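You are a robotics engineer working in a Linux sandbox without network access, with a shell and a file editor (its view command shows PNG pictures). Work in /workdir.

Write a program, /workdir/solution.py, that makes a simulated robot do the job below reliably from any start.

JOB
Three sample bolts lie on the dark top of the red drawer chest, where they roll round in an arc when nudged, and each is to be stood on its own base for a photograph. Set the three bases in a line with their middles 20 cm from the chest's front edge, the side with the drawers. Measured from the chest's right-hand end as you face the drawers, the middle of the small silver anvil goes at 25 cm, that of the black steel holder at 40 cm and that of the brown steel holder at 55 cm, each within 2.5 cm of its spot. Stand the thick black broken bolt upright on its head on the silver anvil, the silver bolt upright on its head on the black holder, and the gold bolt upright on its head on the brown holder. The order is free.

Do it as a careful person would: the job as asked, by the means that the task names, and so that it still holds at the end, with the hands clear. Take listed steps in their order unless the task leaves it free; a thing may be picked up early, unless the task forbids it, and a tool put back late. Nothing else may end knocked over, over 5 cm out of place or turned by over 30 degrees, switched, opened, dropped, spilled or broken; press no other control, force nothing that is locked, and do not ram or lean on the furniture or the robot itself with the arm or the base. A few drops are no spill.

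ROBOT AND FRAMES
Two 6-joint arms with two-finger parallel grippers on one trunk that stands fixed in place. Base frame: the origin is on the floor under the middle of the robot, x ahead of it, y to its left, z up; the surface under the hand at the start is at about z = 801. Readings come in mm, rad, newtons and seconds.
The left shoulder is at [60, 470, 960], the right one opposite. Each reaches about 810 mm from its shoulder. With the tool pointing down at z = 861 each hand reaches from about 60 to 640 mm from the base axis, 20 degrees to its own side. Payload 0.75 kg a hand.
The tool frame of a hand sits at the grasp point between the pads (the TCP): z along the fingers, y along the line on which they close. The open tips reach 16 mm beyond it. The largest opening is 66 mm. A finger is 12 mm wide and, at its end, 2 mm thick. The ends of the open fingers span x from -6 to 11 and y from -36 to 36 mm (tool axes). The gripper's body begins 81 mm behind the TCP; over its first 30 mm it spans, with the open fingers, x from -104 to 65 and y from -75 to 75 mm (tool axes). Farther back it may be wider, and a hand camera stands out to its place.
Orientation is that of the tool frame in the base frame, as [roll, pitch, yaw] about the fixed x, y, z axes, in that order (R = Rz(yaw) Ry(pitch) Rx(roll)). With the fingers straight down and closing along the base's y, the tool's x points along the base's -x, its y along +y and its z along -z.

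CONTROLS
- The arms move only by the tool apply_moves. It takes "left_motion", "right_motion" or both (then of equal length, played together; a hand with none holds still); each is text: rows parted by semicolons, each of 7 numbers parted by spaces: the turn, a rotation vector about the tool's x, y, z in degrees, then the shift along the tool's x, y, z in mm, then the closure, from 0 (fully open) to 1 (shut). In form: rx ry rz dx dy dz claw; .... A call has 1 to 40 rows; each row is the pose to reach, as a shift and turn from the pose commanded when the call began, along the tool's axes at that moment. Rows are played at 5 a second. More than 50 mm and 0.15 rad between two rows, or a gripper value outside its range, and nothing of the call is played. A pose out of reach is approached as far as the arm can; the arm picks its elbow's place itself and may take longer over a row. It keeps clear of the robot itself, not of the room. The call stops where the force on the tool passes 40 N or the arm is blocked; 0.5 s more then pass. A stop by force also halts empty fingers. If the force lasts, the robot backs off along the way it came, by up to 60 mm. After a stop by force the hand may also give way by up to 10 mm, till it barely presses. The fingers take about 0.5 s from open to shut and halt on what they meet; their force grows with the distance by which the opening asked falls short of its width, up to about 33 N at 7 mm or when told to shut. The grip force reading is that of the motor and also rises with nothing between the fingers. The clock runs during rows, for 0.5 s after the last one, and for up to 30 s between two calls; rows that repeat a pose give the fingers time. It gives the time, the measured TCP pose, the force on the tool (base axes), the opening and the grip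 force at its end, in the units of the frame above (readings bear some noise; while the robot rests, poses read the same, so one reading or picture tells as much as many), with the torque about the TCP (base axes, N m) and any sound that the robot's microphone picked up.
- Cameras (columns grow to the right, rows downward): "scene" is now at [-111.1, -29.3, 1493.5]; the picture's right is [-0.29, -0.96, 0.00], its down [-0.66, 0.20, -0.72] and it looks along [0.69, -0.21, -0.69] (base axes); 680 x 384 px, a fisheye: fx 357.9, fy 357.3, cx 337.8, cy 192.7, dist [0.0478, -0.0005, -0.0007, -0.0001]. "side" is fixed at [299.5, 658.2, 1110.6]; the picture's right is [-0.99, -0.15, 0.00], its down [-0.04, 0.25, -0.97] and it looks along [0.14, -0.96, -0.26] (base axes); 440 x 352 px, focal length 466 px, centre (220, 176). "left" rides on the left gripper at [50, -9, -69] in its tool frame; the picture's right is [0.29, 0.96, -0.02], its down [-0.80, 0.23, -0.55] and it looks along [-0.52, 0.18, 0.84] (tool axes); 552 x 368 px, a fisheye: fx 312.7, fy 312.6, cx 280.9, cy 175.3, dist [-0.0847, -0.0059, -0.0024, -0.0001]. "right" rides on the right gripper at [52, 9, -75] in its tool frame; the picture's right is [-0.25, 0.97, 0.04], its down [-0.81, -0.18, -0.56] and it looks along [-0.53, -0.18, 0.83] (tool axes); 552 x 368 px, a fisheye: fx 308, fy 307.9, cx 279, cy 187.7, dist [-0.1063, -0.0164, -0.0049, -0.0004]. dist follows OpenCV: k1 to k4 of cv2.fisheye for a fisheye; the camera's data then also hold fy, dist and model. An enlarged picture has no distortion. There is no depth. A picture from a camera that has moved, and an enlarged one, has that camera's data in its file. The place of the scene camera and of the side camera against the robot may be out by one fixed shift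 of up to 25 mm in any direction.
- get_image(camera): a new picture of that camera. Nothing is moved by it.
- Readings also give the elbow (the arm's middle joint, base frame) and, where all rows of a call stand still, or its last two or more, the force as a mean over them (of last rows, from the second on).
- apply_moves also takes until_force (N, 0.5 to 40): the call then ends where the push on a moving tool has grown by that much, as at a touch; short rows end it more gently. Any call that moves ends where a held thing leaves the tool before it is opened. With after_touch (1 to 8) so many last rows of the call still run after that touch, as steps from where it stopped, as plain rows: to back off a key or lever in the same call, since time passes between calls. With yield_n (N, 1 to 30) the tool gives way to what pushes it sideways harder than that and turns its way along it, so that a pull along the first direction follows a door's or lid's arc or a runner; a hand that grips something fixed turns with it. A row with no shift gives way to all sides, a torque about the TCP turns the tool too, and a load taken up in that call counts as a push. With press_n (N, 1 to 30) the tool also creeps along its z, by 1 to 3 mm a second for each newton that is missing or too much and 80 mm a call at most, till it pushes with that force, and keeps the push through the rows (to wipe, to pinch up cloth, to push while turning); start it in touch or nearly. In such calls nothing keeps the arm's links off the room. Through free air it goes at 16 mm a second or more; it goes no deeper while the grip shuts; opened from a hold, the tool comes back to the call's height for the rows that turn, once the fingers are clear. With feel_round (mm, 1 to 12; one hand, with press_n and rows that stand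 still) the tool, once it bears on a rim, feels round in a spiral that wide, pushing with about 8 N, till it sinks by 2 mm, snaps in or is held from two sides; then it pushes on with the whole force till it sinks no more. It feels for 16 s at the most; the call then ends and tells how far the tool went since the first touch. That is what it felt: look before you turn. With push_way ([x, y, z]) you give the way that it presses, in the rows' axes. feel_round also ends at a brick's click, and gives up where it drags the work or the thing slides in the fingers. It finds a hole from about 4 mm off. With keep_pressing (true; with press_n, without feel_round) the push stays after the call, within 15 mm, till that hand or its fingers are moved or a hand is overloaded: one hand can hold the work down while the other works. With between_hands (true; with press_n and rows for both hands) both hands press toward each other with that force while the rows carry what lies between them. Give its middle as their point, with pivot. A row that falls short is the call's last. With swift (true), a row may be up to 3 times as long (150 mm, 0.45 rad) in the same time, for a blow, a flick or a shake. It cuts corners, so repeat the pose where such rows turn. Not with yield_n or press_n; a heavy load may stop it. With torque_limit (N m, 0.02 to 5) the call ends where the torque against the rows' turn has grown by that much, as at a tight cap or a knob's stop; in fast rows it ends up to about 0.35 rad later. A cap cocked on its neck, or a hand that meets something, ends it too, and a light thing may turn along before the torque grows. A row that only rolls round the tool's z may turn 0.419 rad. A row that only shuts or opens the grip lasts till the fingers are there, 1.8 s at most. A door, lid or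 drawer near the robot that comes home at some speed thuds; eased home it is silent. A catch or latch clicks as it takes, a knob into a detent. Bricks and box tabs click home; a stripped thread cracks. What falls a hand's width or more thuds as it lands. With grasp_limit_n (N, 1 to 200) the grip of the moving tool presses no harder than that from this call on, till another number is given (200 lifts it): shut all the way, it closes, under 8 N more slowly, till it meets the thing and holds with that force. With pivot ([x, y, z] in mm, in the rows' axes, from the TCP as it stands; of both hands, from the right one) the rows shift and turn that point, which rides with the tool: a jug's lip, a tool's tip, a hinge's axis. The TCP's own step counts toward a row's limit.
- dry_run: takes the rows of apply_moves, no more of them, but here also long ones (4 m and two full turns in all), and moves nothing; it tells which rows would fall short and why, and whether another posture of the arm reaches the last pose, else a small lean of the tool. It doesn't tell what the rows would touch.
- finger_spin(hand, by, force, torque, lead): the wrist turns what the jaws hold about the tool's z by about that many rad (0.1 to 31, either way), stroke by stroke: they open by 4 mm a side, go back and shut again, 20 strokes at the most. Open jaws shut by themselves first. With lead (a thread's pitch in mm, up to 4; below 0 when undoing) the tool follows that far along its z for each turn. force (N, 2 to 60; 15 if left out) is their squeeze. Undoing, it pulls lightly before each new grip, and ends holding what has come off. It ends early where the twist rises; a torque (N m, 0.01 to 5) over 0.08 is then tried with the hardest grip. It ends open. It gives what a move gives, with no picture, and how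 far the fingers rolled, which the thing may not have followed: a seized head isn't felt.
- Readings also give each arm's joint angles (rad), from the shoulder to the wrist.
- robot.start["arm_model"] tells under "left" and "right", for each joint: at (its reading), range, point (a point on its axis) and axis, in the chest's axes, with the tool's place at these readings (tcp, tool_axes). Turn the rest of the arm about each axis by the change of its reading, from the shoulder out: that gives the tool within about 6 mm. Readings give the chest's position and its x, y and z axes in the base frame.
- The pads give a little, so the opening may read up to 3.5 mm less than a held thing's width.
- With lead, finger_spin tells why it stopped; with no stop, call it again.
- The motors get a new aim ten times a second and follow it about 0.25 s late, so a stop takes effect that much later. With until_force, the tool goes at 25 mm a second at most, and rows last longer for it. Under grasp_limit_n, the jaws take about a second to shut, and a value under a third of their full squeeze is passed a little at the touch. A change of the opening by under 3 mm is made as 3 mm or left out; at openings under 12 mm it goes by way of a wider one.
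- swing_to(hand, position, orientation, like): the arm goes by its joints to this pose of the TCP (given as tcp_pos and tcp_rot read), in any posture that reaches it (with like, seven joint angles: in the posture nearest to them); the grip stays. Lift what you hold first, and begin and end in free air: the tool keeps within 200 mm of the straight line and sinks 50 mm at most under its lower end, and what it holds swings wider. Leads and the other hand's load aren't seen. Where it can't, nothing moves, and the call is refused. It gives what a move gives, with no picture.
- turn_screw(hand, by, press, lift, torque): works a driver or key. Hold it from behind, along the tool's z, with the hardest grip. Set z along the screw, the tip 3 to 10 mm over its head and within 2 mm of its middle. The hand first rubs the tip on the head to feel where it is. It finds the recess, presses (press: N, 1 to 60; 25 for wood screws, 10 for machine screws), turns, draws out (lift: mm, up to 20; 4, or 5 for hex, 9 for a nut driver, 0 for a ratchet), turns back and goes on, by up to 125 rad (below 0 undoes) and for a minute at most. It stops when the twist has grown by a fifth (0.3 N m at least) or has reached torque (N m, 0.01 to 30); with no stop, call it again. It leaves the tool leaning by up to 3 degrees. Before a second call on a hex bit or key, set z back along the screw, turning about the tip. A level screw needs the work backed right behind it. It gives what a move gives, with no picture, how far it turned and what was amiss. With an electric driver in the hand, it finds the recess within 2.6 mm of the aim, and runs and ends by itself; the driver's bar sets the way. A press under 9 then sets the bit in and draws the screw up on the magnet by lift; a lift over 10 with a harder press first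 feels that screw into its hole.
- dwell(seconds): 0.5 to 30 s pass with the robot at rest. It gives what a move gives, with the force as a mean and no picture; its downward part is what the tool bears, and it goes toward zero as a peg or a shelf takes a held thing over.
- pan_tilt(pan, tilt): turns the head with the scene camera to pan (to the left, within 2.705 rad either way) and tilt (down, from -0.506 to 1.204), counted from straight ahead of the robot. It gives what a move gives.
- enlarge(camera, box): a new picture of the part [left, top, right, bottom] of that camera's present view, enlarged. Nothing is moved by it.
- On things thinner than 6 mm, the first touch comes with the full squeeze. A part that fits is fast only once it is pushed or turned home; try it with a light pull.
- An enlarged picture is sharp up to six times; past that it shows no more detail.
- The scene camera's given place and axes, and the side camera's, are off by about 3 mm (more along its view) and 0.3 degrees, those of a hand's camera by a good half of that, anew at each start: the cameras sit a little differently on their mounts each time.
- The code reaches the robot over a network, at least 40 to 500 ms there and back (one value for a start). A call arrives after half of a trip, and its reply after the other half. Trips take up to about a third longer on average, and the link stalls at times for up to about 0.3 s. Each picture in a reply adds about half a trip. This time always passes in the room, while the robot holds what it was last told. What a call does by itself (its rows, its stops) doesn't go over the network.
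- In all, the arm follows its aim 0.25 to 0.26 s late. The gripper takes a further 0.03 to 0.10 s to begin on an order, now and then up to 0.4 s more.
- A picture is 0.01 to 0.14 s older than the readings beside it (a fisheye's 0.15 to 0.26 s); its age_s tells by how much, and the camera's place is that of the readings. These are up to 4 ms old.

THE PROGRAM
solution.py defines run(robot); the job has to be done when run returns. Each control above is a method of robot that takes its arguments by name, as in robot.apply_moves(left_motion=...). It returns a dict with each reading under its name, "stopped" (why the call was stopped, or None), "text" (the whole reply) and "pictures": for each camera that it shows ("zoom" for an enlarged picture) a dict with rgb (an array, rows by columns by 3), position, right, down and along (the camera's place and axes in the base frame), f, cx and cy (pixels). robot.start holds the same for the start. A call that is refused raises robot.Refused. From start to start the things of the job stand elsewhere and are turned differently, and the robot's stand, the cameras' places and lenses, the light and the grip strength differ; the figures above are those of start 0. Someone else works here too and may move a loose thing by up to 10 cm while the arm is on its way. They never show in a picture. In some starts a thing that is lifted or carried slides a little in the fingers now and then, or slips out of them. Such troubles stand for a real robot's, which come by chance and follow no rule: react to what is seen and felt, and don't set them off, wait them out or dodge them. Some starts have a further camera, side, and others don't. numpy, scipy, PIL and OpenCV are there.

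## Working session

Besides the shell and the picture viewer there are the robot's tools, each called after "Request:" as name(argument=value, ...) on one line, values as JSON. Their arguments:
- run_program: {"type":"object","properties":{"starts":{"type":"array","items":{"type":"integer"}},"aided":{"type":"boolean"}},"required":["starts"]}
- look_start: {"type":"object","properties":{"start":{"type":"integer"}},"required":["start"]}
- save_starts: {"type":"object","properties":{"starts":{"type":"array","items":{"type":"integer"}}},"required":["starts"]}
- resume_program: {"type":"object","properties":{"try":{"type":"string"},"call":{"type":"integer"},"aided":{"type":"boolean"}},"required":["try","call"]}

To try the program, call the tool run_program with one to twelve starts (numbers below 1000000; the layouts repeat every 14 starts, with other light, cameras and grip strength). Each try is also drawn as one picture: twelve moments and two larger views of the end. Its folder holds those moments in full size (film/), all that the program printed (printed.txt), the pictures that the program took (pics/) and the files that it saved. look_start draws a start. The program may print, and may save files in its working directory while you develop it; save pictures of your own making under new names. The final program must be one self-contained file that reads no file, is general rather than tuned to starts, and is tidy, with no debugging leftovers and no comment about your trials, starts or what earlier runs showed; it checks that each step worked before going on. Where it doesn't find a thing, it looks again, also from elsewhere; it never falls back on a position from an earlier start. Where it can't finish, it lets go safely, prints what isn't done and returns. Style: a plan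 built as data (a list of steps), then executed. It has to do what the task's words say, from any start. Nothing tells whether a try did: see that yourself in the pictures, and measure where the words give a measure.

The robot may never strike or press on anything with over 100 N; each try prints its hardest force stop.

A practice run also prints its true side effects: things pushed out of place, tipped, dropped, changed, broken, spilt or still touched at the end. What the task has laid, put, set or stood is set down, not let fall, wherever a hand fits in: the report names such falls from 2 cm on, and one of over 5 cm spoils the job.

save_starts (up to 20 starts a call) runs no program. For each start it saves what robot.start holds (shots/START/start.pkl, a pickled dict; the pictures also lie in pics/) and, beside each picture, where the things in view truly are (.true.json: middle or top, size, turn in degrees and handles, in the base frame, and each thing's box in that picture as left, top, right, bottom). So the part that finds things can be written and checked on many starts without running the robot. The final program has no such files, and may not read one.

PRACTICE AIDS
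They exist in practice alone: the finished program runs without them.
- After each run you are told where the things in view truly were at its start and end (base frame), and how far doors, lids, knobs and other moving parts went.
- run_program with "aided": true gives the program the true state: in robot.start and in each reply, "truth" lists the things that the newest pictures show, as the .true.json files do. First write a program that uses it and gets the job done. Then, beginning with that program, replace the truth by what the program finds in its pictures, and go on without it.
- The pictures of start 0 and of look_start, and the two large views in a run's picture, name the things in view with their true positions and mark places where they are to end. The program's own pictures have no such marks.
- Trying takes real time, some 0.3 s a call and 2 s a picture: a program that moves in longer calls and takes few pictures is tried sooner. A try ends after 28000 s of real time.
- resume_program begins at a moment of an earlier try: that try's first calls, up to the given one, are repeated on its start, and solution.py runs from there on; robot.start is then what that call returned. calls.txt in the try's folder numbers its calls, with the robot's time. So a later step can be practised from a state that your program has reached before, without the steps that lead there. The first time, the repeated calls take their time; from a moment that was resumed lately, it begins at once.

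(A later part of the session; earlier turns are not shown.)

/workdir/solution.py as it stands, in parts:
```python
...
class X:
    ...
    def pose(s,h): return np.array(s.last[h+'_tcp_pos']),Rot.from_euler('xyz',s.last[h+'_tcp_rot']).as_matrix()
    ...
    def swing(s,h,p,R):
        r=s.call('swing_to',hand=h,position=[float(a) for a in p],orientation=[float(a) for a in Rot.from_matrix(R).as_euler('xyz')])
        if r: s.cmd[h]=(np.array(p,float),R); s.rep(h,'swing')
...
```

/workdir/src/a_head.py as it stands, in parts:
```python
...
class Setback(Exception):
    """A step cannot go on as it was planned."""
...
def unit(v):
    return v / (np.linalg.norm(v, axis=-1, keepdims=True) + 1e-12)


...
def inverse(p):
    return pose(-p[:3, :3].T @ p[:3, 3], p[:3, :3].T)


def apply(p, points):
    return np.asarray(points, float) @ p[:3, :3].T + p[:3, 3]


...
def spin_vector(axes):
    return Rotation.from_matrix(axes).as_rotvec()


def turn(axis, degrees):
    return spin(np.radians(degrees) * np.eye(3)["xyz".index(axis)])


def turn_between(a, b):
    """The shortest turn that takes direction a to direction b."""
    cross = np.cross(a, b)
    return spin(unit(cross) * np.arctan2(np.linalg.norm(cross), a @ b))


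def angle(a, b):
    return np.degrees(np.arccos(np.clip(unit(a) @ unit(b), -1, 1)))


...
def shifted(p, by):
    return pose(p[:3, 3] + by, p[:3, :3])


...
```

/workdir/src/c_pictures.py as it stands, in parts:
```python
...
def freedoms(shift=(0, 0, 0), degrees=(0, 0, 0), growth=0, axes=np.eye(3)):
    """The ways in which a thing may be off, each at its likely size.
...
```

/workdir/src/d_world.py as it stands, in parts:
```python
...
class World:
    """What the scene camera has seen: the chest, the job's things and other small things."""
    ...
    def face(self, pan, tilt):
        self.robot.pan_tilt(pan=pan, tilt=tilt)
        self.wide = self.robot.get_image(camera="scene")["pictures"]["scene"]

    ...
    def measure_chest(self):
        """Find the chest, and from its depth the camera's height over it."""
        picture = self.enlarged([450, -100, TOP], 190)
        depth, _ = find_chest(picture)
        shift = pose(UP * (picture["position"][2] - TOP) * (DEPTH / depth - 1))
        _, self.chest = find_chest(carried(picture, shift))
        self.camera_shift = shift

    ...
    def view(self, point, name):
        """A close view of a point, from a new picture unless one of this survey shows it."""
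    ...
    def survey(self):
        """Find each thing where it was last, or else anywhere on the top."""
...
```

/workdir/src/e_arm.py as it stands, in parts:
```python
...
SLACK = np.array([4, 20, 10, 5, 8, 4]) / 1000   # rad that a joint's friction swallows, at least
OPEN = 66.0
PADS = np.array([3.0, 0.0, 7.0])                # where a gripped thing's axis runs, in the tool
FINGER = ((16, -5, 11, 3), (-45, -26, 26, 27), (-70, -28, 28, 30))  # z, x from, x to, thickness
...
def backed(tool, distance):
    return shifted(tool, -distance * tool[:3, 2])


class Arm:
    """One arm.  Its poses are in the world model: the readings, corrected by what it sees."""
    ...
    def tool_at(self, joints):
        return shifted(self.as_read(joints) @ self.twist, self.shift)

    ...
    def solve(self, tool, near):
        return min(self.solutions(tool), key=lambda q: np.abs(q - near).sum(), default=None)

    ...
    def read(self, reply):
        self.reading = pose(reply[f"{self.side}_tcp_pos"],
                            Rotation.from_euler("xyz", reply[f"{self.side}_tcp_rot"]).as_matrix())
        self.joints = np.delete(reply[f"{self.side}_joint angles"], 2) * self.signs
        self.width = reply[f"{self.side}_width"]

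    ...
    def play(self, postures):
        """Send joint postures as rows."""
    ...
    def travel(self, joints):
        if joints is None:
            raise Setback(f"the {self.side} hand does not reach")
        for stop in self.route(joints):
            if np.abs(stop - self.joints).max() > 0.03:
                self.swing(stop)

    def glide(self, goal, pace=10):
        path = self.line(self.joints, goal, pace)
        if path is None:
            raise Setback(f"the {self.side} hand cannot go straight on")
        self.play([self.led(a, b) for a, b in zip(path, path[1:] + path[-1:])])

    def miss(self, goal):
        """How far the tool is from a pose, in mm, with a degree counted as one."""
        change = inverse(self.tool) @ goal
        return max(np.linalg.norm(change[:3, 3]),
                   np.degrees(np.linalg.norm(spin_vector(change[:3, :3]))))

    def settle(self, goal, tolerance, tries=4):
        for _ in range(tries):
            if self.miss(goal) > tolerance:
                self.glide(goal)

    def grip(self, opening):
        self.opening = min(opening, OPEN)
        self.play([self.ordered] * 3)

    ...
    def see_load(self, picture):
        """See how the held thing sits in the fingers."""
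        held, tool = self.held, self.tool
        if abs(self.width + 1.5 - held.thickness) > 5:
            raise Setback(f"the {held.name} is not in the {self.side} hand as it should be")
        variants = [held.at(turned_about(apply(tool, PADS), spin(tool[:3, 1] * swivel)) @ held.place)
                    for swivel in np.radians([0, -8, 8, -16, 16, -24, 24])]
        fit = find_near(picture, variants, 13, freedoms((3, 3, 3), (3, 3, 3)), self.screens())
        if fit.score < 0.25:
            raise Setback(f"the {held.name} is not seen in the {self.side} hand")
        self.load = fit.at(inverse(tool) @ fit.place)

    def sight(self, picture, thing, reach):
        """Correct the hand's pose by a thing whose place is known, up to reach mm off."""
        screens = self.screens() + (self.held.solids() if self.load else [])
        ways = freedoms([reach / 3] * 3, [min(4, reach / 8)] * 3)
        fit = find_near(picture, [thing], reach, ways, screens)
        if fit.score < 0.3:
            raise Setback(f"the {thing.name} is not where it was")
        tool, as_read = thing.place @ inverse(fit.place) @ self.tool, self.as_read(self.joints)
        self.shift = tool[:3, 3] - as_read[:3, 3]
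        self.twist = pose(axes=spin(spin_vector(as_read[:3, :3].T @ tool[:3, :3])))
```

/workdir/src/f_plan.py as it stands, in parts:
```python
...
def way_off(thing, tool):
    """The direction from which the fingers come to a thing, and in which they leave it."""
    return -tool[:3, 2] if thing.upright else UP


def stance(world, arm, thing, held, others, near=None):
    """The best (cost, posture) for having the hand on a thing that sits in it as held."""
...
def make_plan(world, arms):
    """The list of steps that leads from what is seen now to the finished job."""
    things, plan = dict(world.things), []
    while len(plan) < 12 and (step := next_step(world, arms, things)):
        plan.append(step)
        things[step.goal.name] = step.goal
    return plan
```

```bash
cd /workdir && cat > src/g_steps.py <<'E'


# ---------------------------------------------------------------- doing a step

def take(world, step):
    """Come up to a thing, looking at it again and again, grip it and lift it."""
    arm, thing, way = step.arm, step.thing, way_off(step.thing, step.tool)
    arm.grip(thing.thickness + SPARE)
    arm.travel(arm.solve(shifted(step.tool, STANDOFF * way), step.posture))
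    for distance, reach, tolerance in ((STANDOFF, 48, 12), (50, 20, 6), (22, 12, 4), (0, 10, 3)):
        goal = shifted(step.tool, distance * way)
        for _ in range(3):
            arm.settle(goal, tolerance / 2)
            arm.sight(arm.picture(), thing, reach)
            if arm.miss(goal) < tolerance:
                break
        else:
            raise Setback(f"the {arm.side} hand does not get to the {thing.name}")
    arm.grip(0)
    arm.load = world.things.pop(thing.name).at(inverse(arm.tool) @ thing.place)
    arm.settle(shifted(arm.tool, 30 * UP), 6)
    arm.see_load(arm.picture())


def placing(arm, tool, goal):
    """The tool pose, as near the given one as may be, that has the load at its goal."""
    held = tool @ arm.load.place
    axes = turn_between(held[:3, 2], goal.axis) @ held[:3, :3]
    return pose(goal.foot, axes) @ inverse(arm.load.place)


def touch_down(arm, goal, step, beyond):
    """Sink step by step over a pose until the load rests and the hand sinks no more."""
    trail = []
    while len(trail) < 3 or trail[-3][0] - arm.tool[2, 3] > 0.6 * step:
        height = arm.tool[2, 3]
        if height < goal[2, 3] - beyond:
            raise Setback(f"nothing is felt under the {arm.load.name}")
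        trail.append((height, arm.ordered))
        arm.glide(shifted(goal, UP * (height - step - goal[2, 3])))
    arm.play([trail[-3][1]])


def set_on_top(arm, tool, goal):
    arm.settle(shifted(tool, 30 * UP), 5)
    arm.see_load(arm.picture())
    tool = placing(arm, tool, goal)
    arm.settle(shifted(tool, 28 * UP), 4)
    arm.glide(shifted(tool, 12 * UP), pace=5)
    touch_down(arm, tool, 3.5, 25)


def set_on_base(arm, tool, goal, base):
    """Bring a held bolt over its base, with both in the hand's view, and lower it."""
    def look(reach):
        picture = arm.picture()
        arm.see_load(picture)
        arm.sight(picture, base, reach)
        return placing(arm, tool, goal)

    back = unit(tool[:3, 2] * [-1, -1, 0])
    arm.settle(lookout(tool), 8)
    arm.settle(lookout(look(40)), 3)
    arm.settle(shifted(look(20), 35 * back + 12 * UP), 3)
    aim = look(10)
    for height, tolerance in ((8, 3), (3, 1.5)):
        for _ in range(4):
            arm.settle(shifted(aim, height * UP), 0.7 * tolerance)
            aim = look(8)
            if arm.miss(shifted(aim, height * UP)) < tolerance:
                break
    touch_down(arm, aim, 2, 8)
    look(8)


def lookout(tool):
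    """The pose, short of a base and nodding toward it, from which all of it is in view."""
    nodding = tool @ pose(axes=turn("y", 10))
    return shifted(nodding, 80 * unit(tool[:3, 2] * [-1, -1, 0]) + 15 * UP)


def let_go(world, arm, thing):
    """Open the fingers gently and draw them away from a thing that rests."""
    for opening in (arm.width + 5, arm.width + 12, thing.thickness + SPARE):
        arm.grip(opening)
    arm.load, world.things[thing.name] = None, thing
    arm.picture()
    arm.glide(shifted(arm.tool, 70 * way_off(thing, arm.tool)), pace=7)


def leave(world, arm, goal, base):
    """Carry the load to its goal, on a base or on the top, and let go of it there."""
    posture = stance(world, arm, goal, arm.load.place, world.things.values(), arm.joints)[1]
    if posture is None:
        raise Setback(f"the {goal.name} cannot be put there as it is held")
    tool = arm.tool_at(posture)
    if base:
        arm.travel(arm.solve(lookout(tool), posture))
        set_on_base(arm, tool, goal, base)
    else:
        arm.travel(arm.solve(shifted(tool, 30 * UP), posture))
        set_on_top(arm, tool, goal)
    let_go(world, arm, goal.at(placing(arm, arm.tool, goal) @ arm.load.place))


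def execute(world, step):
    """Do one step, and see that everything is then where the plan expects it."""
    print(step.words)
    base = world.things.get(step.base)
    take(world, step)
    leave(world, step.arm, step.goal.at(pose(base.top)) if base else step.goal, base)
    step.arm.travel(step.arm.rest)
    expected = dict(world.things)
    world.survey()
    for name, thing in expected.items():
        if name not in world.things or np.linalg.norm(world.things[name].middle - thing.middle) > 15:
            raise Setback(f"the {name} is not where the plan expects it")


def run(robot):
    world = World(robot)
    arms = [Arm(robot, world, side) for side in ("left", "right")]
    for arm in arms:
        arm.swing(arm.rest)
    world.face(-0.2, 0.85)
    world.measure_chest()
    world.survey()
    try:
        for step in make_plan(world, arms):
            execute(world, step)
    except Setback as setback:
        print(setback)
E
cat > debug_tail.py <<'E'


# ================= development wrapper
import pickle as _pk, time as _time, traceback as _tb, builtins as _bi
np.set_printoptions(precision=1,suppress=True,linewidth=250)
_LOG=[];_CASES=[];_PICS=[];_T=[0]
def _log(*a): _LOG.append('%5.1f '%_T[0]+' '.join(str(x) for x in a))
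def print(*a): _log('##',*a)
def _pid(p):
    for i in range(len(_PICS)-1,-1,-1):
        if _PICS[i] is p['rgb']: break
    else: _PICS.append(p['rgb']); i=len(_PICS)-1
    return dict(p,rgb=i)
def _deg(R): return np.degrees(spin_vector(R))
def _wrap(owner,name):
    def deco(f):
        old=owner[name] if isinstance(owner,dict) else getattr(owner,name)
        new=lambda *a,**k: f(old,*a,**k)
        owner.__setitem__(name,new) if isinstance(owner,dict) else setattr(owner,name,new)
    return deco
@_wrap(globals(),'find_near')
def _(old,picture,variants,reach,ways,screens):
    f=old(picture,variants,reach,ways,screens); t=variants[0]
    _log('  fit#%d'%len(_CASES),'held' if len(variants)>1 else 'sight',t.name,'reach',reach,'score %.2f'%f.score,'d',f.middle-t.middle,'rot',_deg(f.place[:3,:3]@t.place[:3,:3].T))
    _CASES.append(('near',_pid(picture),[tuple(v) for v in variants],reach,ways,screens,tuple(f))); return f
@_wrap(Arm,'sight')
def _(old,s,picture,thing,*a,**k):
    r=old(s,picture,thing,*a,**k)
    _log('     hand',s.side,'shift',s.shift,'twist',_deg(s.twist[:3,:3]),*(('foot-top',s.held.foot-thing.top,'tilt',np.degrees(s.held.axis[:2])) if s.load else ()))
    _CASES.append(('hand',s.side,s.joints,s.shift,s.twist,s.load and s.load.name,thing.name)); return r
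@_wrap(Arm,'see_load')
def _(old,s,*a):
    r=old(s,*a); l=s.load; h=(PADS-l.foot)@l.axis
    _log('     load at %.1f'%h,l.foot+h*l.axis-PADS,'slant %.1f'%(angle(l.axis,UP)-90),'side %.1f'%np.degrees(l.axis[1]),'w',s.width); return r
@_wrap(Arm,'glide')
def _(old,s,goal,*a,**k):
    p=s.tool[:3,3]; r=old(s,goal,*a,**k)
    _log('glide',s.side[0],'by',goal[:3,3]-p,'miss',s.tool[:3,3]-goal[:3,3],_deg(s.tool[:3,:3]@goal[:3,:3].T),'z %.1f'%s.tool[2,3],'lead',(1000*(s.ordered-s.joints)).round().astype(int),'F',s.robot.last[s.side+'_ft_force']); return r
@_wrap(Arm,'swing')
def _(old,s,q):
    r=old(s,q); _log('swing',s.side[0],s.tool_at(q)[:3,3],q.round(2).tolist(),'miss',s.tool[:3,3]-s.tool_at(q)[:3,3],'lead',(1000*(s.ordered-s.joints)).round().astype(int)); return r
@_wrap(Arm,'grip')
def _(old,s,w,*a,**k):
    p=s.tool[:3,3]; r=old(s,w,*a,**k); _log('grip %.1f'%w,s.width,s.robot.last[s.side+'_finger_force'],'moved',s.tool[:3,3]-p); return r
@_wrap(World,'survey')
def _(old,s,*a,**k):
    b=dict(s.things); r=old(s,*a,**k)
    _log('survey',*['%s %.2f %s%s'%(n[:5],t.score,apply(inverse(s.chest),t.foot).round().astype(int),' d%s'%(t.middle-b[n].middle) if n in b and np.linalg.norm(t.middle-b[n].middle)>1.5 else '') for n,t in sorted(s.things.items())],'missing',set(SHAPES)-set(s.things))
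    _CASES.append(('survey',[_pid(p) for p in s.close_ups],s.chest,[tuple(t) for t in b.values()],[tuple(t) for t in s.things.values()])); return r
@_wrap(Arm,'picture')
def _(old,s):
    p=old(s); _CASES.append(('pic',_pid(p),s.tool,s.width)); return p
class _Robot:
    def __init__(s,r): s.r=r; s.start=s.last=r.start; s.Refused=r.Refused; s.n=0
    def __getattr__(s,name):
        def call(**k):
            s.n+=1; r=getattr(s.r,name)(**k)
            if 't' in r:
                s.last=r; _T[0]=r['t']
                extra=[l for l in r['text'].split('\n') if l and not l.startswith(('t:','left_','right_','chest','head'))]
                if extra or r['stopped']: _log('!! call',s.n,name,r['stopped'],extra)
            return r
        return call
@_wrap(globals(),'run')
def _(old,robot):
    t0=_time.time(); r=_Robot(robot)
    try: old(r)
    except Exception: _log('## CRASH',_tb.format_exc())
    open('log.txt','w').write('\n'.join(_LOG)+'\n')
    _pk.dump((_CASES,[cv2.imencode('.png',p)[1] for p in _PICS]),open('cases.pkl','wb'))
    _bi.print('calls',r.n,'real %.0f'%(_time.time()-t0),'|'.join(l[9:90] for l in _LOG if l[6:8]=='##' and not l[9:].startswith(('set the','stand the'))))
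E
cat > build.sh <<'E'
#!/bin/bash
cd /workdir; cat src/*.py "$@" > solution.py; python -m py_compile solution.py && wc -l solution.py
E
chmod +x build.sh; cp solution.py old/explore.py; ./build.sh debug_tail.py
```

```text
1215 solution.py
```

Request:
run_program(starts=[0])

```text
start 0: the program ran to its end; ended at 105 s after 99 calls; force stops 0; side effects: threaded bolt holder was let fall 3 cm into its place; picture: runs/005_start0/film.png
truly, at the start (base frame, mm): threaded bolt holder middle [531.0, -103.0, 825.0], turned 28.0 degrees; fixture chest top top [435.0, 382.0, 801.0], turned -90.0 degrees; m-twenty hex bolt middle [379.0, -238.0, 814.0], turned -90.0 degrees; small spare anvil middle [557.0, -362.0, 823.0], turned 145.0 degrees; broken bolt middle [404.0, -418.0, 817.0], turned -90.0 degrees; threaded bolt holder middle [559.0, 108.0, 821.0], turned -151.0 degrees; m-twenty hex bolt middle [400.0, 182.0, 814.0], turned -90.0 degrees; m-sixteen washer middle [594.0, -280.0, 803.0], turned -88.0 degrees; m-twenty wedges drawer middle [372.0, -293.0, 682.0], slid to 0.0 (shut 0.0, open 240.0); m-sixteen wedges drawer middle [327.0, 158.0, 682.0], slid to 47.1 (shut 0.0, open 240.0); wedge test plate middle [344.0, 52.0, 658.0], turned -90.0 degrees; wedge test plate middle [337.0, 159.0, 656.0], turned -90.0 degrees
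truly, at the end (base frame, mm): threaded bolt holder middle [464.0, -118.0, 825.0], turned 26.0 degrees; fixture chest top top [435.0, 382.0, 801.0], turned -90.0 degrees; m-twenty hex bolt middle [379.0, -238.0, 814.0], turned -90.0 degrees; small spare anvil middle [557.0, -362.0, 823.0], turned 145.0 degrees; broken bolt middle [404.0, -418.0, 817.0], turned -90.0 degrees; threaded bolt holder middle [513.0, 56.0, 821.0], turned -169.0 degrees; m-twenty hex bolt middle [400.0, 182.0, 814.0], turned -90.0 degrees; wedge test plate middle [344.0, 52.0, 658.0], turned -90.0 degrees; m-sixteen wedges drawer middle [327.0, 158.0, 682.0], slid to 47.1 (shut 0.0, open 240.0); wedge test plate middle [337.0, 159.0, 656.0], turned -90.0 degrees; m-sixteen washer middle [594.0, -280.0, 803.0], turned -88.0 degrees; wedge test plate middle [333.0, 274.0, 655.0], turned -90.0 degrees; m-sixteen holders drawer middle [374.0, 157.0, 544.0], slid to 0.0 (shut 0.0, open 240.0); m-twenty wedges drawer middle [372.0, -293.0, 682.0], slid to 0.0 (shut 0.0, open 240.0)
truly, parts that move: m-twenty wedges drawer slides from 0 (shut) to 240 (open) mm: 0 at the start, 0 to 0 on the way, 0 at the end; m-sixteen wedges drawer slides from 0 (shut) to 240 (open) mm: 47.1 at the start, 47.1 to 47.1 on the way, 47.1 at the end; m-twelve wedges drawer slides from 0 (shut) to 240 (open) mm: 0 at the start, 0 to 0 on the way, 0 at the end; m-twenty holders drawer slides from 0 (shut) to 240 (open) mm: 0 at the start, 0 to 0 on the way, 0 at the end; m-sixteen holders drawer slides from 0 (shut) to 240 (open) mm: 0 at the start, 0 to 0 on the way, 0 at the end
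calls 99 real 208 the left arm stopped: stopped (left hand): the held thing left the tool; the comm
```

```bash
cd /workdir && cat runs/005_start0/log.txt | tr -s ' ' | cut -c1-260
```

```text
 2.1 swing l [ 300. 490. 1020.] [0.08, -0.38, 2.09, -0.0, 1.43, 0.08] miss [ 2. -1.2 -4.8] lead [ 4 -27 6 2 -5 -1]
 3.7 swing r [ 300. -490. 1020.] [-0.08, -0.38, 2.09, 0.0, 1.43, -0.08] miss [ 1.7 1. -5.3] lead [ -3 -29 6 -2 -7 3]
 4.8 survey anvil 0.56 [293 157 0] black 0.73 [267 417 0] broke 0.60 [ 98 101 19] brown 0.72 [294 629 0] gold 0.60 [ 99 703 16] silve 0.62 [ 78 281 16] missing set()
 4.8 ## set the black holder on its spot
 18.5 !! call 14 apply_moves None ["right joints allow a turn about the tool's z of: [3.142, -2.967]"]
 18.5 grip 61.6 61.9 0.1 moved [-0.5 -0.8 -0.4]
 20.2 swing r [ 498.3 -124.6 927.9] [0.65, 0.42, 1.51, 0.07, 0.68, -0.14] miss [-2.3 -2.4 -0.9] lead [ 1 -3 -14 4 -9 -3]
 21.3 fit#2 sight black holder reach 48 score 0.72 d [ -6.2 -17.7 -6. ] rot [-0.4 2.6 -0.1]
 21.3 hand right shift [ 1.2 16.9 4.2] twist [ 1.2 -2.2 -0.8]
 22.9 !! call 18 apply_moves None ["right joints allow a turn about the tool's z of: [3.142, -2.793]"]
 22.9 glide r by [ -0. -15.8 -3.5] miss [ 1.1 1.1 -5. ] [ 0.3 0.1 -0.1] z 923.0 lead [ -2 -33 -6 2 12 -2] F [10.7, 8.1, -2.2]
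 24.0 fit#5 sight black holder reach 48 score 0.72 d [-0. -0.3 -1.1] rot [-0.4 0.3 -1.2]
 24.0 hand right shift [ 1.4 15.8 5. ] twist [ 0.6 -2.7 -1.8]
 26.2 !! call 21 apply_moves None ["right joints allow a turn about the tool's z of: [3.142, -2.793]"]
 26.2 glide r by [ 17.5 17. -38.9] miss [-0.3 -0.8 -1. ] [ 0. -0. -0.] z 883.6 lead [ 0 -5 -16 -3 1 3] F [-12.4, -9.1, 2.3]
 27.3 fit#8 sight black holder reach 20 score 0.78 d [-0.9 -0.4 1. ] rot [-0. -0.2 -0.1]
 27.3 hand right shift [ 2.5 16.2 4.1] twist [ 0.5 -2.5 -1.8]
 29.0 !! call 24 apply_moves None ["right joints allow a turn about the tool's z of: [3.142, -2.793]"]
 29.0 glide r by [ 9.2 9.7 -22.7] miss [ 0.3 -1.1 -2.3] [-0.1 0.2 0.1] z 858.0 lead [ 3 -9 -16 -8 1 11] F [-12.8, -9.7, 3.5]
 30.0 !! call 25 apply_moves None ["right joints allow a turn about the tool's z of: [3.142, -2.793]"]
 30.0 glide r by [-0.3 1.1 2.3] miss [1.7 0.6 0.1] [ 0.1 -0.1 -0. ] z 860.5 lead [ 4 -37 -9 -9 1 12] F [-0.5, -2.5, -4.6]
 31.1 fit#11 sight black holder reach 12 score 0.76 d [-0.3 -0.3 -0.3] rot [0.1 0.1 0.7]
 31.1 hand right shift [ 2.7 16.6 4.4] twist [ 0.9 -2.5 -1.3]
 33.0 !! call 28 apply_moves None ["right joints allow a turn about the tool's z of: [3.142, -2.793]"]
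 33.0 glide r by [ 6.3 6.4 -19.5] miss [-2.1 1.7 -0.8] [-0.3 0.3 0.2] z 840.5 lead [ -1 -11 -5 7 -7 -8] F [-12.2, -8.4, 3.5]
 34.0 !! call 29 apply_moves None ["right joints allow a turn about the tool's z of: [3.142, -2.793]"]
 34.0 glide r by [ 2.1 -1.7 0.8] miss [1. 1.8 0.9] [ 0.3 -0.2 0.3] z 842.3 lead [ -2 -39 0 0 -5 2] F [9.9, 7.1, -2.1]
 35.0 !! call 30 apply_moves None ["right joints allow a turn about the tool's z of: [3.142, -2.793]"]
 35.0 glide r by [-1. -1.8 -0.9] miss [-0.2 -2. -1.8] [-0.4 0.4 -0.2] z 839.5 lead [ -1 -42 0 -4 3 6] F [10.6, 8.3, -3.5]
 36.0 !! call 31 apply_moves None ["right joints allow a turn about the tool's z of: [3.142, -2.793]"]
 36.0 glide r by [0.2 2. 1.8] miss [ 0.1 -1.3 -2.2] [ 0. 0.2 -0.4] z 839.1 lead [ 1 -44 -3 0 -1 -4] F [16.2, 12.0, -4.3]
 37.1 fit#14 sight black holder reach 10 score 0.74 d [-0.6 0.1 0.9] rot [-0.1 -0.1 -0.1]
 37.1 hand right shift [ 3.3 16.6 3.5] twist [ 0.8 -2.5 -1.3]
 38.4 !! call 34 apply_moves None ["right joints allow a turn about the tool's z of: [3.142, -2.793]"]
 38.4 glide r by [-0.8 1.4 3.1] miss [ 0.1 -1.1 -3.5] [-0.1 0.2 -0.2] z 837.9 lead [ 3 -49 -5 -4 7 5] F [7.1, 4.2, -7.1]
 39.5 !! call 35 apply_moves None ["right joints allow a turn about the tool's z of: [3.142, -2.793]"]
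 39.5 glide r by [-0.1 1.1 3.5] miss [-2.3 -1.3 -4.5] [-0.5 0.7 -0.2] z 836.8 lead [ 1 -55 -7 2 -1 -4] F [0.7, -0.5, -9.0]
 40.5 !! call 36 apply_moves None ["right joints allow a turn about the tool's z of: [3.142, -2.793]"]
 40.5 glide r by [2.3 1.3 4.5] miss [-1.8 -0.1 -0.5] [-0.3 0.3 0.3] z 840.8 lead [ -2 -54 -8 2 -9 -1] F [0.5, 0.8, -7.0]
 41.5 !! call 37 apply_moves None ["right joints allow a turn about the tool's z of: [3.142, -2.793]"]
 41.5 glide r by [1.8 0.1 0.5] miss [0.8 0.3 1.5] [ 0. -0.3 -0. ] z 842.9 lead [ -3 -52 -6 6 -7 -4] F [5.7, 5.5, -6.7]
 42.6 fit#17 sight black holder reach 10 score 0.76 d [-0.9 0.9 -0.6] rot [ 0.1 -0. -0.1]
 42.6 hand right shift [ 4.3 15.7 4.1] twist [ 0.8 -2.4 -1.5]
 44.3 !! call 40 apply_moves None ["right joints allow a turn about the tool's z of: [3.142, -2.793]"]
 44.3 grip 0.0 32.6 33.2 moved [0.6 0.5 0.4]
 45.9 !! call 41 apply_moves None ["right joints allow a turn about the tool's z of: [3.142, -2.793]"]
 45.9 glide r by [ 0. 0. 30.] miss [ -3.7 -2.7 -12.3] [-0.8 1.2 -0.1] z 861.6 lead [ -3 -66 -18 1 0 1] F [1.0, 1.6, -14.3]
 47.1 !! call 42 apply_moves None ["right joints allow a turn about the tool's z of: [3.142, -2.793]"]
 47.1 glide r by [ 3.7 2.7 12.3] miss [0.1 0.2 0.7] [ 0. 0.1 -0.1] z 874.7 lead [ -3 -66 -15 1 -3 -1] F [0.9, 1.5, -12.4]
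 48.2 fit#20 held black holder reach 13 score 0.83 d [ 0.6 -1.2 0.1] rot [ 0. 0.1 -0.1]
 48.2 load at 36.3 [ 1.9 -0.2 -1.1] slant 59.5 side -0.3 w 32.6
 49.8 swing r [ 470. -106.2 873.9] [0.71, 0.45, 1.67, 0.02, 0.53, 0.01] miss [1.2 0.8 4.7] lead [ 4 -60 2 -10 -11 15]
 50.9 fit#22 held black holder reach 13 score 0.82 d [ 0.6 -0. -0.3] rot [-0.2 0.2 -0.1]
 50.9 load at 36.6 [ 1.5 -0.5 -0.9] slant 59.3 side -0.2 w 32.6
 52.2 !! call 48 apply_moves None ["right joints allow a turn about the tool's z of: [2.967, -2.967]"]
 52.2 glide r by [-1.4 -0.2 -6.3] miss [ 1.1 -0.2 3.5] [ 0.4 -0.5 -0.2] z 875.6 lead [ 5 -33 -5 -5 -3 11] F [3.4, 2.1, -2.8]
 53.8 !! call 49 apply_moves None ["right joints allow a turn about the tool's z of: [2.967, -2.967]"]
 53.8 glide r by [ -1.1 0.2 -19.5] miss [ 2.3 2.1 10.2] [ 0.9 -1.1 -0.1] z 866.3 lead [ 4 -16 -4 -1 3 4] F [1.9, 0.5, 3.3]
 54.8 !! call 50 apply_moves None ["right joints allow a turn about the tool's z of: [2.967, -2.967]"]
 54.8 glide r by [-2.3 -2.1 -3.5] miss [-2. 0.8 -0.7] [-0. 0.1 0.3] z 862.1 lead [ 1 -14 -12 -4 5 9] F [-7.3, -5.8, -0.7]
 55.9 !! call 51 apply_moves None ["right joints allow a turn about the tool's z of: [2.967, -2.967]"]
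 55.9 glide r by [ 2. -0.8 -3.5] miss [-1.3 -1.1 -0.2] [-0.3 0.4 -0.3] z 858.4 lead [ -1 -13 -13 1 -6 1] F [-7.0, -5.5, 1.2]
 56.9 !! call 52 apply_moves None ["right joints allow a turn about the tool's z of: [2.967, -2.967]"]
 56.9 glide r by [ 1.3 1.1 -3.5] miss [ 0.6 0.2 -0. ] [ 0. -0. -0.4] z 854.8 lead [ -2 -14 -2 9 -6 -13] F [1.2, 1.2, 3.8]
 58.0 !! call 53 apply_moves None ["right joints allow a turn about the tool's z of: [2.967, -2.967]"]
 58.0 glide r by [-0.6 -0.2 -3.5] miss [ 0. -0. -0.4] [-0.1 0.1 0.3] z 850.9 lead [ -1 -16 0 3 -9 -1] F [2.6, 1.3, 3.5]
 59.0 !! call 54 apply_moves None ["right joints allow a turn about the tool's z of: [2.967, -2.967]"]
 59.0 glide r by [-0. 0. -3.5] miss [0.4 0.3 1.1] [-0. -0. 0.3] z 848.5 lead [ 0 -15 3 -4 -13 12] F [1.8, 2.0, 1.7]
 60.0 !! call 55 apply_moves None ["right joints allow a turn about the tool's z of: [2.967, -2.967]"]
 60.0 glide r by [-0.4 -0.3 -3.5] miss [ 1.2 -1. -0.2] [-0.1 -0.2 -0.3] z 844.8 lead [ 1 -16 3 6 -10 0] F [0.4, -1.3, 3.4]
 61.0 !! call 56 apply_moves None ["right joints allow a turn about the tool's z of: [2.967, -2.967]"]
 61.0 glide r by [-1.2 1. -3.5] miss [ 0.9 -1. 3.1] [ 0.1 -0.2 -0.4] z 844.4 lead [ 2 -9 3 15 -14 -14] F [2.2, 0.7, 5.9]
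 62.0 !! call 57 apply_moves None ["right joints allow a turn about the tool's z of: [2.967, -2.967]"]
 62.0 glide r by [-0.9 1. -3.5] miss [1.1 0.3 3.1] [ 0.4 -0.5 -0. ] z 844.1 lead [ 3 -3 0 15 -6 -13] F [2.0, 0.6, 7.4]
 63.0 !! call 58 apply_moves None ["right joints allow a turn about the tool's z of: [2.967, -2.967]"]
 63.0 glide r by [-1.1 -0.3 -3.5] miss [1.4 1.2 4.3] [ 0.4 -0.1 -0.2] z 844.9 lead [ 4 3 -7 8 0 2] F [-11.0, -10.0, 5.8]
 63.9 !! call 59 apply_moves None ["right joints allow a turn about the tool's z of: [2.967, -2.967]"]
 65.3 !! call 60 apply_moves None ["right joints allow a turn about the tool's z of: [2.967, -2.967]"]
 65.3 grip 37.6 37.7 0.1 moved [ 0.5 -1.3 0.5]
 66.5 !! call 61 apply_moves None ["right joints allow a turn about the tool's z of: [2.967, -2.967]"]
 66.5 grip 44.6 44.9 0.1 moved [-0.9 -0. -0.7]
 67.9 !! call 62 apply_moves None ["right joints allow a turn about the tool's z of: [2.967, -2.967]"]
 67.9 grip 61.6 61.9 0.0 moved [-0.1 0.1 0. ]
 72.2 !! call 65 apply_moves None ["right joints allow a turn about the tool's z of: [2.967, -2.967]"]
 72.2 glide r by [-27.8 -23. 60. ] miss [2.3 2.4 9.4] [ 0.6 -0.9 0.3] z 913.0 lead [ 0 -46 11 0 -4 -1] F [12.5, 9.9, -6.1]
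 74.1 swing r [ 304.3 -474.3 1024.1] [-0.08, -0.38, 2.09, 0.0, 1.43, -0.08] miss [-1.1 -0.6 2.9] lead [ -1 -26 4 -3 5 2]
 74.1 survey anvil 0.57 [292 157 0] black 0.73 [200 402 0] d[-0.3 1.6 0. ] broke 0.60 [ 98 101 19] brown 0.72 [294 629 0] gold 0.58 [ 99 703 16] silve 0.61 [ 78 281 16] missing set()
 74.1 ## set the brown holder on its spot
 77.1 !! call 73 apply_moves None ["left joints allow a turn about the tool's z of: [2.967, -3.142]"]
 77.1 grip 67.3 66.0 0.0 moved [-0.6 0.2 -0.1]
 79.1 swing l [500.6 144.5 914.6] [-0.72, 0.38, 1.72, 0.57, 0.45, -0.81] miss [-0.6 3.8 -2.3] lead [ -2 -6 -12 -3 -10 6]
 80.2 fit#26 sight brown holder reach 48 score 0.78 d [ -7.9 -24.9 2.5] rot [ 3.1 -2.2 0.5]
 80.2 hand left shift [11.9 30.3 -3.3] twist [ 3.1 1. -2. ]
 82.2 !! call 77 apply_moves None ["left joints allow a turn about the tool's z of: [4.014, -2.094]"]
 82.2 glide l by [-11.3 -32.6 5. ] miss [-1.1 0. -3.1] [ 0.1 0.2 -0.1] z 911.5 lead [ 0 -10 -14 -3 2 8] F [-9.3, 11.3, 1.1]
 83.2 fit#29 sight brown holder reach 48 score 0.75 d [ 2.3 -1.8 -0.6] rot [-0.1 0.2 -1.4]
 83.2 hand left shift [ 8.7 30.3 -2.9] twist [ 2.1 0.9 -2.9]
 85.6 !! call 80 apply_moves None ["left joints allow a turn about the tool's z of: [3.84, -2.094]"]
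 85.6 glide l by [ 34.5 -11.1 -35.6] miss [-0. -2.8 2.6] [-0.2 0.1 -0.4] z 879.0 lead [ 3 -9 -5 11 -12 -11] F [-11.8, 9.6, 2.0]
 86.7 !! call 81 apply_moves None ["left joints allow a turn about the tool's z of: [4.014, -2.094]"]
 86.7 glide l by [ 0. 2.8 -2.6] miss [ 2.6 -1.7 3.6] [-0.5 -0.3 -0.3] z 880.0 lead [ 0 -8 6 22 -6 -26] F [2.1, -3.0, 4.7]
 87.7 !! call 82 apply_moves None ["left joints allow a turn about the tool's z of: [4.014, -2.094]"]
 87.7 glide l by [-2.6 1.7 -3.6] miss [ 1.4 2.7 -0.1] [ 0. -0. 0.8] z 876.2 lead [-3 -8 6 11 -4 -9] F [2.9, -1.1, 3.9]
 88.7 !! call 83 apply_moves None ["left joints allow a turn about the tool's z of: [4.014, -2.094]"]
 88.7 glide l by [-1.4 -2.7 0.1] miss [-0.2 1.1 -1.4] [-0. -0. 0.2] z 874.9 lead [-3 -8 1 2 -3 4] F [2.0, -2.1, 4.7]
 89.8 fit#32 sight brown holder reach 20 score 0.79 d [-0.2 1.8 0.3] rot [ 0.1 -0. -2. ]
 89.8 hand left shift [ 8.6 27.5 -3.3] twist [ 0.9 0.9 -4.5]
 91.5 !! call 86 apply_moves None ["left joints allow a turn about the tool's z of: [3.84, -2.094]"]
 91.5 glide l by [ 17.3 -4.4 -19.7] miss [-3.1 1.7 -1.9] [ 0.7 0.2 -0.2] z 853.0 lead [ 3 -5 -15 -3 -9 3] F [-12.4, 9.7, 3.7]
 92.5 !! call 87 apply_moves None ["left joints allow a turn about the tool's z of: [3.84, -2.094]"]
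 92.5 glide l by [ 3.1 -1.7 1.9] miss [ 0.6 0.1 -0.3] [-0.2 -0.1 -0.1] z 854.6 lead [ 1 -5 -17 -3 -3 2] F [-11.9, 9.3, 3.9]
 93.6 fit#35 sight brown holder reach 12 score 0.79 d [-0.6 1.1 -0.8] rot [ 0.3 0.3 -0.1]
 93.6 hand left shift [ 9. 26.6 -2.6] twist [ 1. 0.5 -4.7]
 95.3 !! call 90 apply_moves None ["left joints allow a turn about the tool's z of: [3.84, -2.269]"]
 95.3 glide l by [ 12.3 -4.1 -17.2] miss [ 0.6 -1.6 0.5] [-0.6 0.1 -0. ] z 838.5 lead [ 0 -6 -14 7 3 -2] F [-13.7, 11.7, 3.0]
 96.4 !! call 91 apply_moves None ["left joints allow a turn about the tool's z of: [3.84, -2.269]"]
 96.4 glide l by [-0.6 1.6 -0.5] miss [ 0.1 0.2 -0.4] [ 0.2 0.2 -0.2] z 837.6 lead [ -1 -27 4 23 0 -24] F [6.0, -5.5, -1.6]
 97.5 fit#38 sight brown holder reach 10 score 0.76 d [0. 0.6 0.3] rot [-0.1 0.3 -0. ]
 97.5 hand left shift [ 8.9 26. -3. ] twist [ 0.8 0.3 -4.6]
 99.2 !! call 94 apply_moves None ["left joints allow a turn about the tool's z of: [3.84, -2.269]"]
 99.2 grip 0.0 38.4 32.5 moved [ 0.3 0.8 -0.3]
100.8 !! call 95 apply_moves None ["left joints allow a turn about the tool's z of: [3.665, -2.269]"]
100.8 glide l by [ 0. 0. 30.] miss [ -4.6 2.5 -23.1] [ 1.7 1.5 -0.4] z 843.9 lead [ 1 -61 -21 4 3 -4] F [3.1, -3.2, -14.0]
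102.2 !! call 96 apply_moves None ["left joints allow a turn about the tool's z of: [3.665, -2.269]"]
102.2 glide l by [ 4.6 -2.5 23.1] miss [ 0.7 -0.1 -0.2] [0.1 0.1 0.2] z 866.8 lead [ 1 -64 -14 7 -5 -6] F [6.7, -8.3, -11.4]
103.3 fit#41 held brown holder reach 13 score 0.80 d [-0.2 -0.6 -0.5] rot [-0.6 -0.8 -1. ]
103.3 load at 30.2 [ 0.2 -1.1 -0.2] slant 50.9 side 0.7 w 38.4
105.2 !! call 99 swing_to stopped (left hand): the held thing left the tool; the commanded pose is now the measured one ['stopped (left hand): the held thing left the tool; the commanded pose is now the measured one']
105.2 ## the left arm stopped: stopped (left hand): the held thing left the tool; the commanded pose is now the measured one
```

```bash
cd /workdir && python - <<'E'
s=open('src/e_arm.py').read()
s=s.replace('''        """See how the held thing sits in the fingers."""
        held, tool = self.held, self.tool
        if abs(self.width + 1.5 - held.thickness) > 5:
            raise Setback(f"the {held.name} is not in the {self.side} hand as it should be")
''','''        """See how the held thing sits in the fingers; tells whether it could be seen."""
        held, tool = self.held, self.tool
        if self.width < EMPTY:
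            raise Setback(f"the {held.name} is no longer in the {self.side} hand")
''').replace('''        if fit.score < 0.25:
            raise Setback(f"the {held.name} is not seen in the {self.side} hand")
        self.load = fit.at(inverse(tool) @ fit.place)
''','''        if fit.score > 0.25:
            self.load = fit.at(inverse(tool) @ fit.place)
        return fit.score > 0.25
''').replace('''OPEN = 66.0
''','''OPEN, EMPTY = 66.0, 8.0                         # the widest opening; shut on nothing below this
''').replace('''        ways = freedoms([reach / 3] * 3, [min(4, reach / 8)] * 3)
''','''        ways = freedoms([reach / 3] * 3, min(4, reach / 8) * np.array([1, 1, thing.is_bolt]),
                        axes=thing.place[:3, :3])
''')
open('src/e_arm.py','w').write(s)
s=open('src/g_steps.py').read()
s=s.replace('''    arm.grip(0)
''','''    arm.grip(0)
    if abs(arm.width + 1.5 - thing.thickness) > 4:
        raise Setback(f"the {arm.side} hand did not get a proper hold of the {thing.name}")
''').replace('''        arm.see_load(picture)
        arm.sight''','''        if not arm.see_load(picture):
            raise Setback(f"the {goal.name} is not seen in the {arm.side} hand")
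        arm.sight''')
s=s[:s.index('def run(robot)')]+'''def recover(world, step):
    """After a setback: put back what is still held, and bring the hand clear."""
    arm = step.arm
    if arm.load:
        arm.grip(0)
        if arm.width > EMPTY:
            leave(world, arm, step.thing, None)
        arm.load = None
    if arm.miss(arm.tool_at(arm.rest)) > 40:
        arm.grip(step.thing.thickness + SPARE)
        arm.glide(backed(arm.tool, 60))
        arm.travel(arm.rest)


def run(robot):
    world = World(robot)
    arms = [Arm(robot, world, side) for side in ("left", "right")]
    for arm in arms:
        arm.swing(arm.rest)
    world.face(-0.2, 0.85)
    world.measure_chest()
    for _ in range(5):
        world.survey()
        plan = make_plan(world, arms)
        if not plan:
            break
        for step in plan:
            try:
                execute(world, step)
            except Setback as setback:
                print(setback)
                recover(world, step)
                break
'''
open('src/g_steps.py','w').write(s)
s=open('debug_tail.py').read()
s=s.replace("'chest','head'))]","'chest','head','left joints allow','right joints allow'))]")
s=s.replace('''class _Robot:''','''@_wrap(Arm,'take_reply')
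def _(old,s,reply,ordered):
    a=(s.joints,s.ordered,s.leads.copy(),s.rising); old(s,reply,ordered); _CASES.append(('move',s.side,*a,ordered,s.joints,s.load and s.load.name,s.robot.name,reply[s.side+'_ft_force']))
class _Robot:''').replace("s.n+=1;","s.n+=1; s.name=name;")
open('debug_tail.py','w').write(s)
E
./build.sh debug_tail.py
```

```text
1242 solution.py
```

Request:
run_program(starts=[0,1])

```text
start 0: the program ran to its end; ended at 139 s after 130 calls; force stops 0; side effects: lot2647 bolt is still touched; picture: runs/006_start0/film.png
truly, at the start (base frame, mm): threaded bolt holder middle [531.0, -103.0, 825.0], turned 28.0 degrees; fixture chest top top [435.0, 382.0, 801.0], turned -90.0 degrees; m-twenty hex bolt middle [379.0, -238.0, 814.0], turned -90.0 degrees; small spare anvil middle [557.0, -362.0, 823.0], turned 145.0 degrees; broken bolt middle [404.0, -418.0, 817.0], turned -90.0 degrees; threaded bolt holder middle [559.0, 108.0, 821.0], turned -151.0 degrees; m-twenty hex bolt middle [400.0, 182.0, 814.0], turned -90.0 degrees; m-sixteen washer middle [594.0, -280.0, 803.0], turned -88.0 degrees; m-twenty wedges drawer middle [372.0, -293.0, 682.0], slid to 0.0 (shut 0.0, open 240.0); m-sixteen wedges drawer middle [327.0, 158.0, 682.0], slid to 47.1 (shut 0.0, open 240.0); wedge test plate middle [344.0, 52.0, 658.0], turned -90.0 degrees; wedge test plate middle [337.0, 159.0, 656.0], turned -90.0 degrees
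truly, at the end (base frame, mm): threaded bolt holder middle [466.0, -119.0, 825.0], turned 30.0 degrees; fixture chest top top [435.0, 382.0, 801.0], turned -90.0 degrees; m-twenty hex bolt middle [379.0, -238.0, 814.0], turned -90.0 degrees; small spare anvil middle [557.0, -362.0, 823.0], turned 145.0 degrees; broken bolt middle [404.0, -418.0, 817.0], turned -90.0 degrees; threaded bolt holder middle [467.0, 26.0, 821.0], turned -171.0 degrees; m-twenty hex bolt middle [400.0, 183.0, 935.0], turned -91.0 degrees; m-sixteen wedges drawer middle [327.0, 158.0, 682.0], slid to 47.1 (shut 0.0, open 240.0); wedge test plate middle [337.0, 159.0, 656.0], turned -90.0 degrees; wedge test plate middle [333.0, 274.0, 655.0], turned -90.0 degrees; wedge test plate middle [344.0, 52.0, 658.0], turned -90.0 degrees; m-sixteen holders drawer middle [374.0, 157.0, 544.0], slid to 0.0 (shut 0.0, open 240.0); m-twenty wedges drawer middle [372.0, -293.0, 682.0], slid to 0.0 (shut 0.0, open 240.0); impact record sheet middle [426.0, 582.0, 802.0], its own corners [[310.0, 442.0, 802.0], [520.0, 426.0, 801.0], [542.0, 722.0, 802.0], [332.0, 738.0, 802.0]], 100% lying open; m-sixteen washer middle [594.0, -280.0, 803.0], turned -88.0 degrees
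truly, parts that move: m-twenty wedges drawer slides from 0 (shut) to 240 (open) mm: 0 at the start, 0 to 0 on the way, 0 at the end; m-sixteen wedges drawer slides from 0 (shut) to 240 (open) mm: 47.1 at the start, 47.1 to 47.1 on the way, 47.1 at the end; m-twelve wedges drawer slides from 0 (shut) to 240 (open) mm: 0 at the start, 0 to 0 on the way, 0 at the end; m-twenty holders drawer slides from 0 (shut) to 240 (open) mm: 0 at the start, 0 to 0 on the way, 0 at the end; m-sixteen holders drawer slides from 0 (shut) to 240 (open) mm: 0 at the start, 0 to 0 on the way, 0 at the end
calls 130 real 291 CRASH Traceback (most recent call last):
  File "solution.py", line 1238, in _

start 1: the program ran to its end; ended at 191 s after 131 calls; force stops 0; side effects: lot2647 bolt is still touched; picture: runs/006_start1/film.png
truly, at the start (base frame, mm): threaded bolt holder middle [473.0, 2.0, 829.0], turned -108.0 degrees; fixture chest top top [481.0, 369.0, 805.0], turned -90.0 degrees; m-twenty hex bolt middle [431.0, -251.0, 818.0], turned -90.0 degrees; small spare anvil middle [559.0, -418.0, 828.0], turned 158.0 degrees; broken bolt middle [458.0, -431.0, 820.0], turned -90.0 degrees; threaded bolt holder middle [601.0, 161.0, 826.0], turned 178.0 degrees; m-twenty hex bolt middle [448.0, 169.0, 818.0], turned -90.0 degrees; m-sixteen wedges drawer middle [378.0, 143.0, 686.0], slid to 43.7 (shut 0.0, open 240.0); wedge test plate middle [396.0, 38.0, 661.0], turned -90.0 degrees; wedge test plate middle [389.0, 145.0, 660.0], turned -90.0 degrees; wedge test plate middle [384.0, 260.0, 659.0], turned -90.0 degrees; m-sixteen washer middle [634.0, -310.0, 806.0], turned -113.0 degrees; m-twenty wedges drawer middle [425.0, -306.0, 686.0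], slid to 0.0 (shut 0.0, open 240.0)
truly, at the end (base frame, mm): threaded bolt holder middle [519.0, -127.0, 830.0], turned -117.0 degrees; fixture chest top top [481.0, 369.0, 805.0], turned -90.0 degrees; m-twenty hex bolt middle [431.0, -251.0, 818.0], turned -90.0 degrees; small spare anvil middle [559.0, -418.0, 828.0], turned 158.0 degrees; broken bolt middle [458.0, -431.0, 820.0], turned -90.0 degrees; threaded bolt holder middle [514.0, 18.0, 826.0], turned 167.0 degrees; m-twenty hex bolt middle [448.0, 168.0, 937.0], turned -91.0 degrees; m-sixteen wedges drawer middle [378.0, 143.0, 686.0], slid to 43.7 (shut 0.0, open 240.0); wedge test plate middle [389.0, 145.0, 660.0], turned -90.0 degrees; wedge test plate middle [384.0, 260.0, 659.0], turned -90.0 degrees; wedge test plate middle [396.0, 38.0, 661.0], turned -90.0 degrees; m-sixteen holders drawer middle [422.0, 144.0, 548.0], slid to 0.0 (shut 0.0, open 240.0); m-twenty wedges drawer middle [425.0, -306.0, 686.0], slid to 0.0 (shut 0.0, open 240.0); impact record sheet middle [469.0, 569.0, 805.0], its own corners [[355.0, 427.0, 805.0], [565.0, 414.0, 805.0], [583.0, 711.0, 805.0], [374.0, 724.0, 805.0]], 100% lying open; m-sixteen washer middle [634.0, -310.0, 806.0], turned -113.0 degrees
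truly, parts that move: m-sixteen wedges drawer slides from 0 (shut) to 240 (open) mm: 43.7 at the start, 43.7 to 43.7 on the way, 43.7 at the end; m-twenty wedges drawer slides from 0 (shut) to 240 (open) mm: 0 at the start, 0 to 0 on the way, 0 at the end; m-twelve wedges drawer slides from 0 (shut) to 240 (open) mm: 0 at the start, 0 to 0 on the way, 0 at the end; m-sixteen holders drawer slides from 0 (shut) to 240 (open) mm: 0 at the start, 0 to 0 on the way, 0 at the end; m-twenty holders drawer slides from 0 (shut) to 240 (open) mm: 41.9 at the start, 41.9 to 41.9 on the way, 41.9 at the end
calls 131 real 362 CRASH Traceback (most recent call last):
  File "solution.py", line 1238, in _
```

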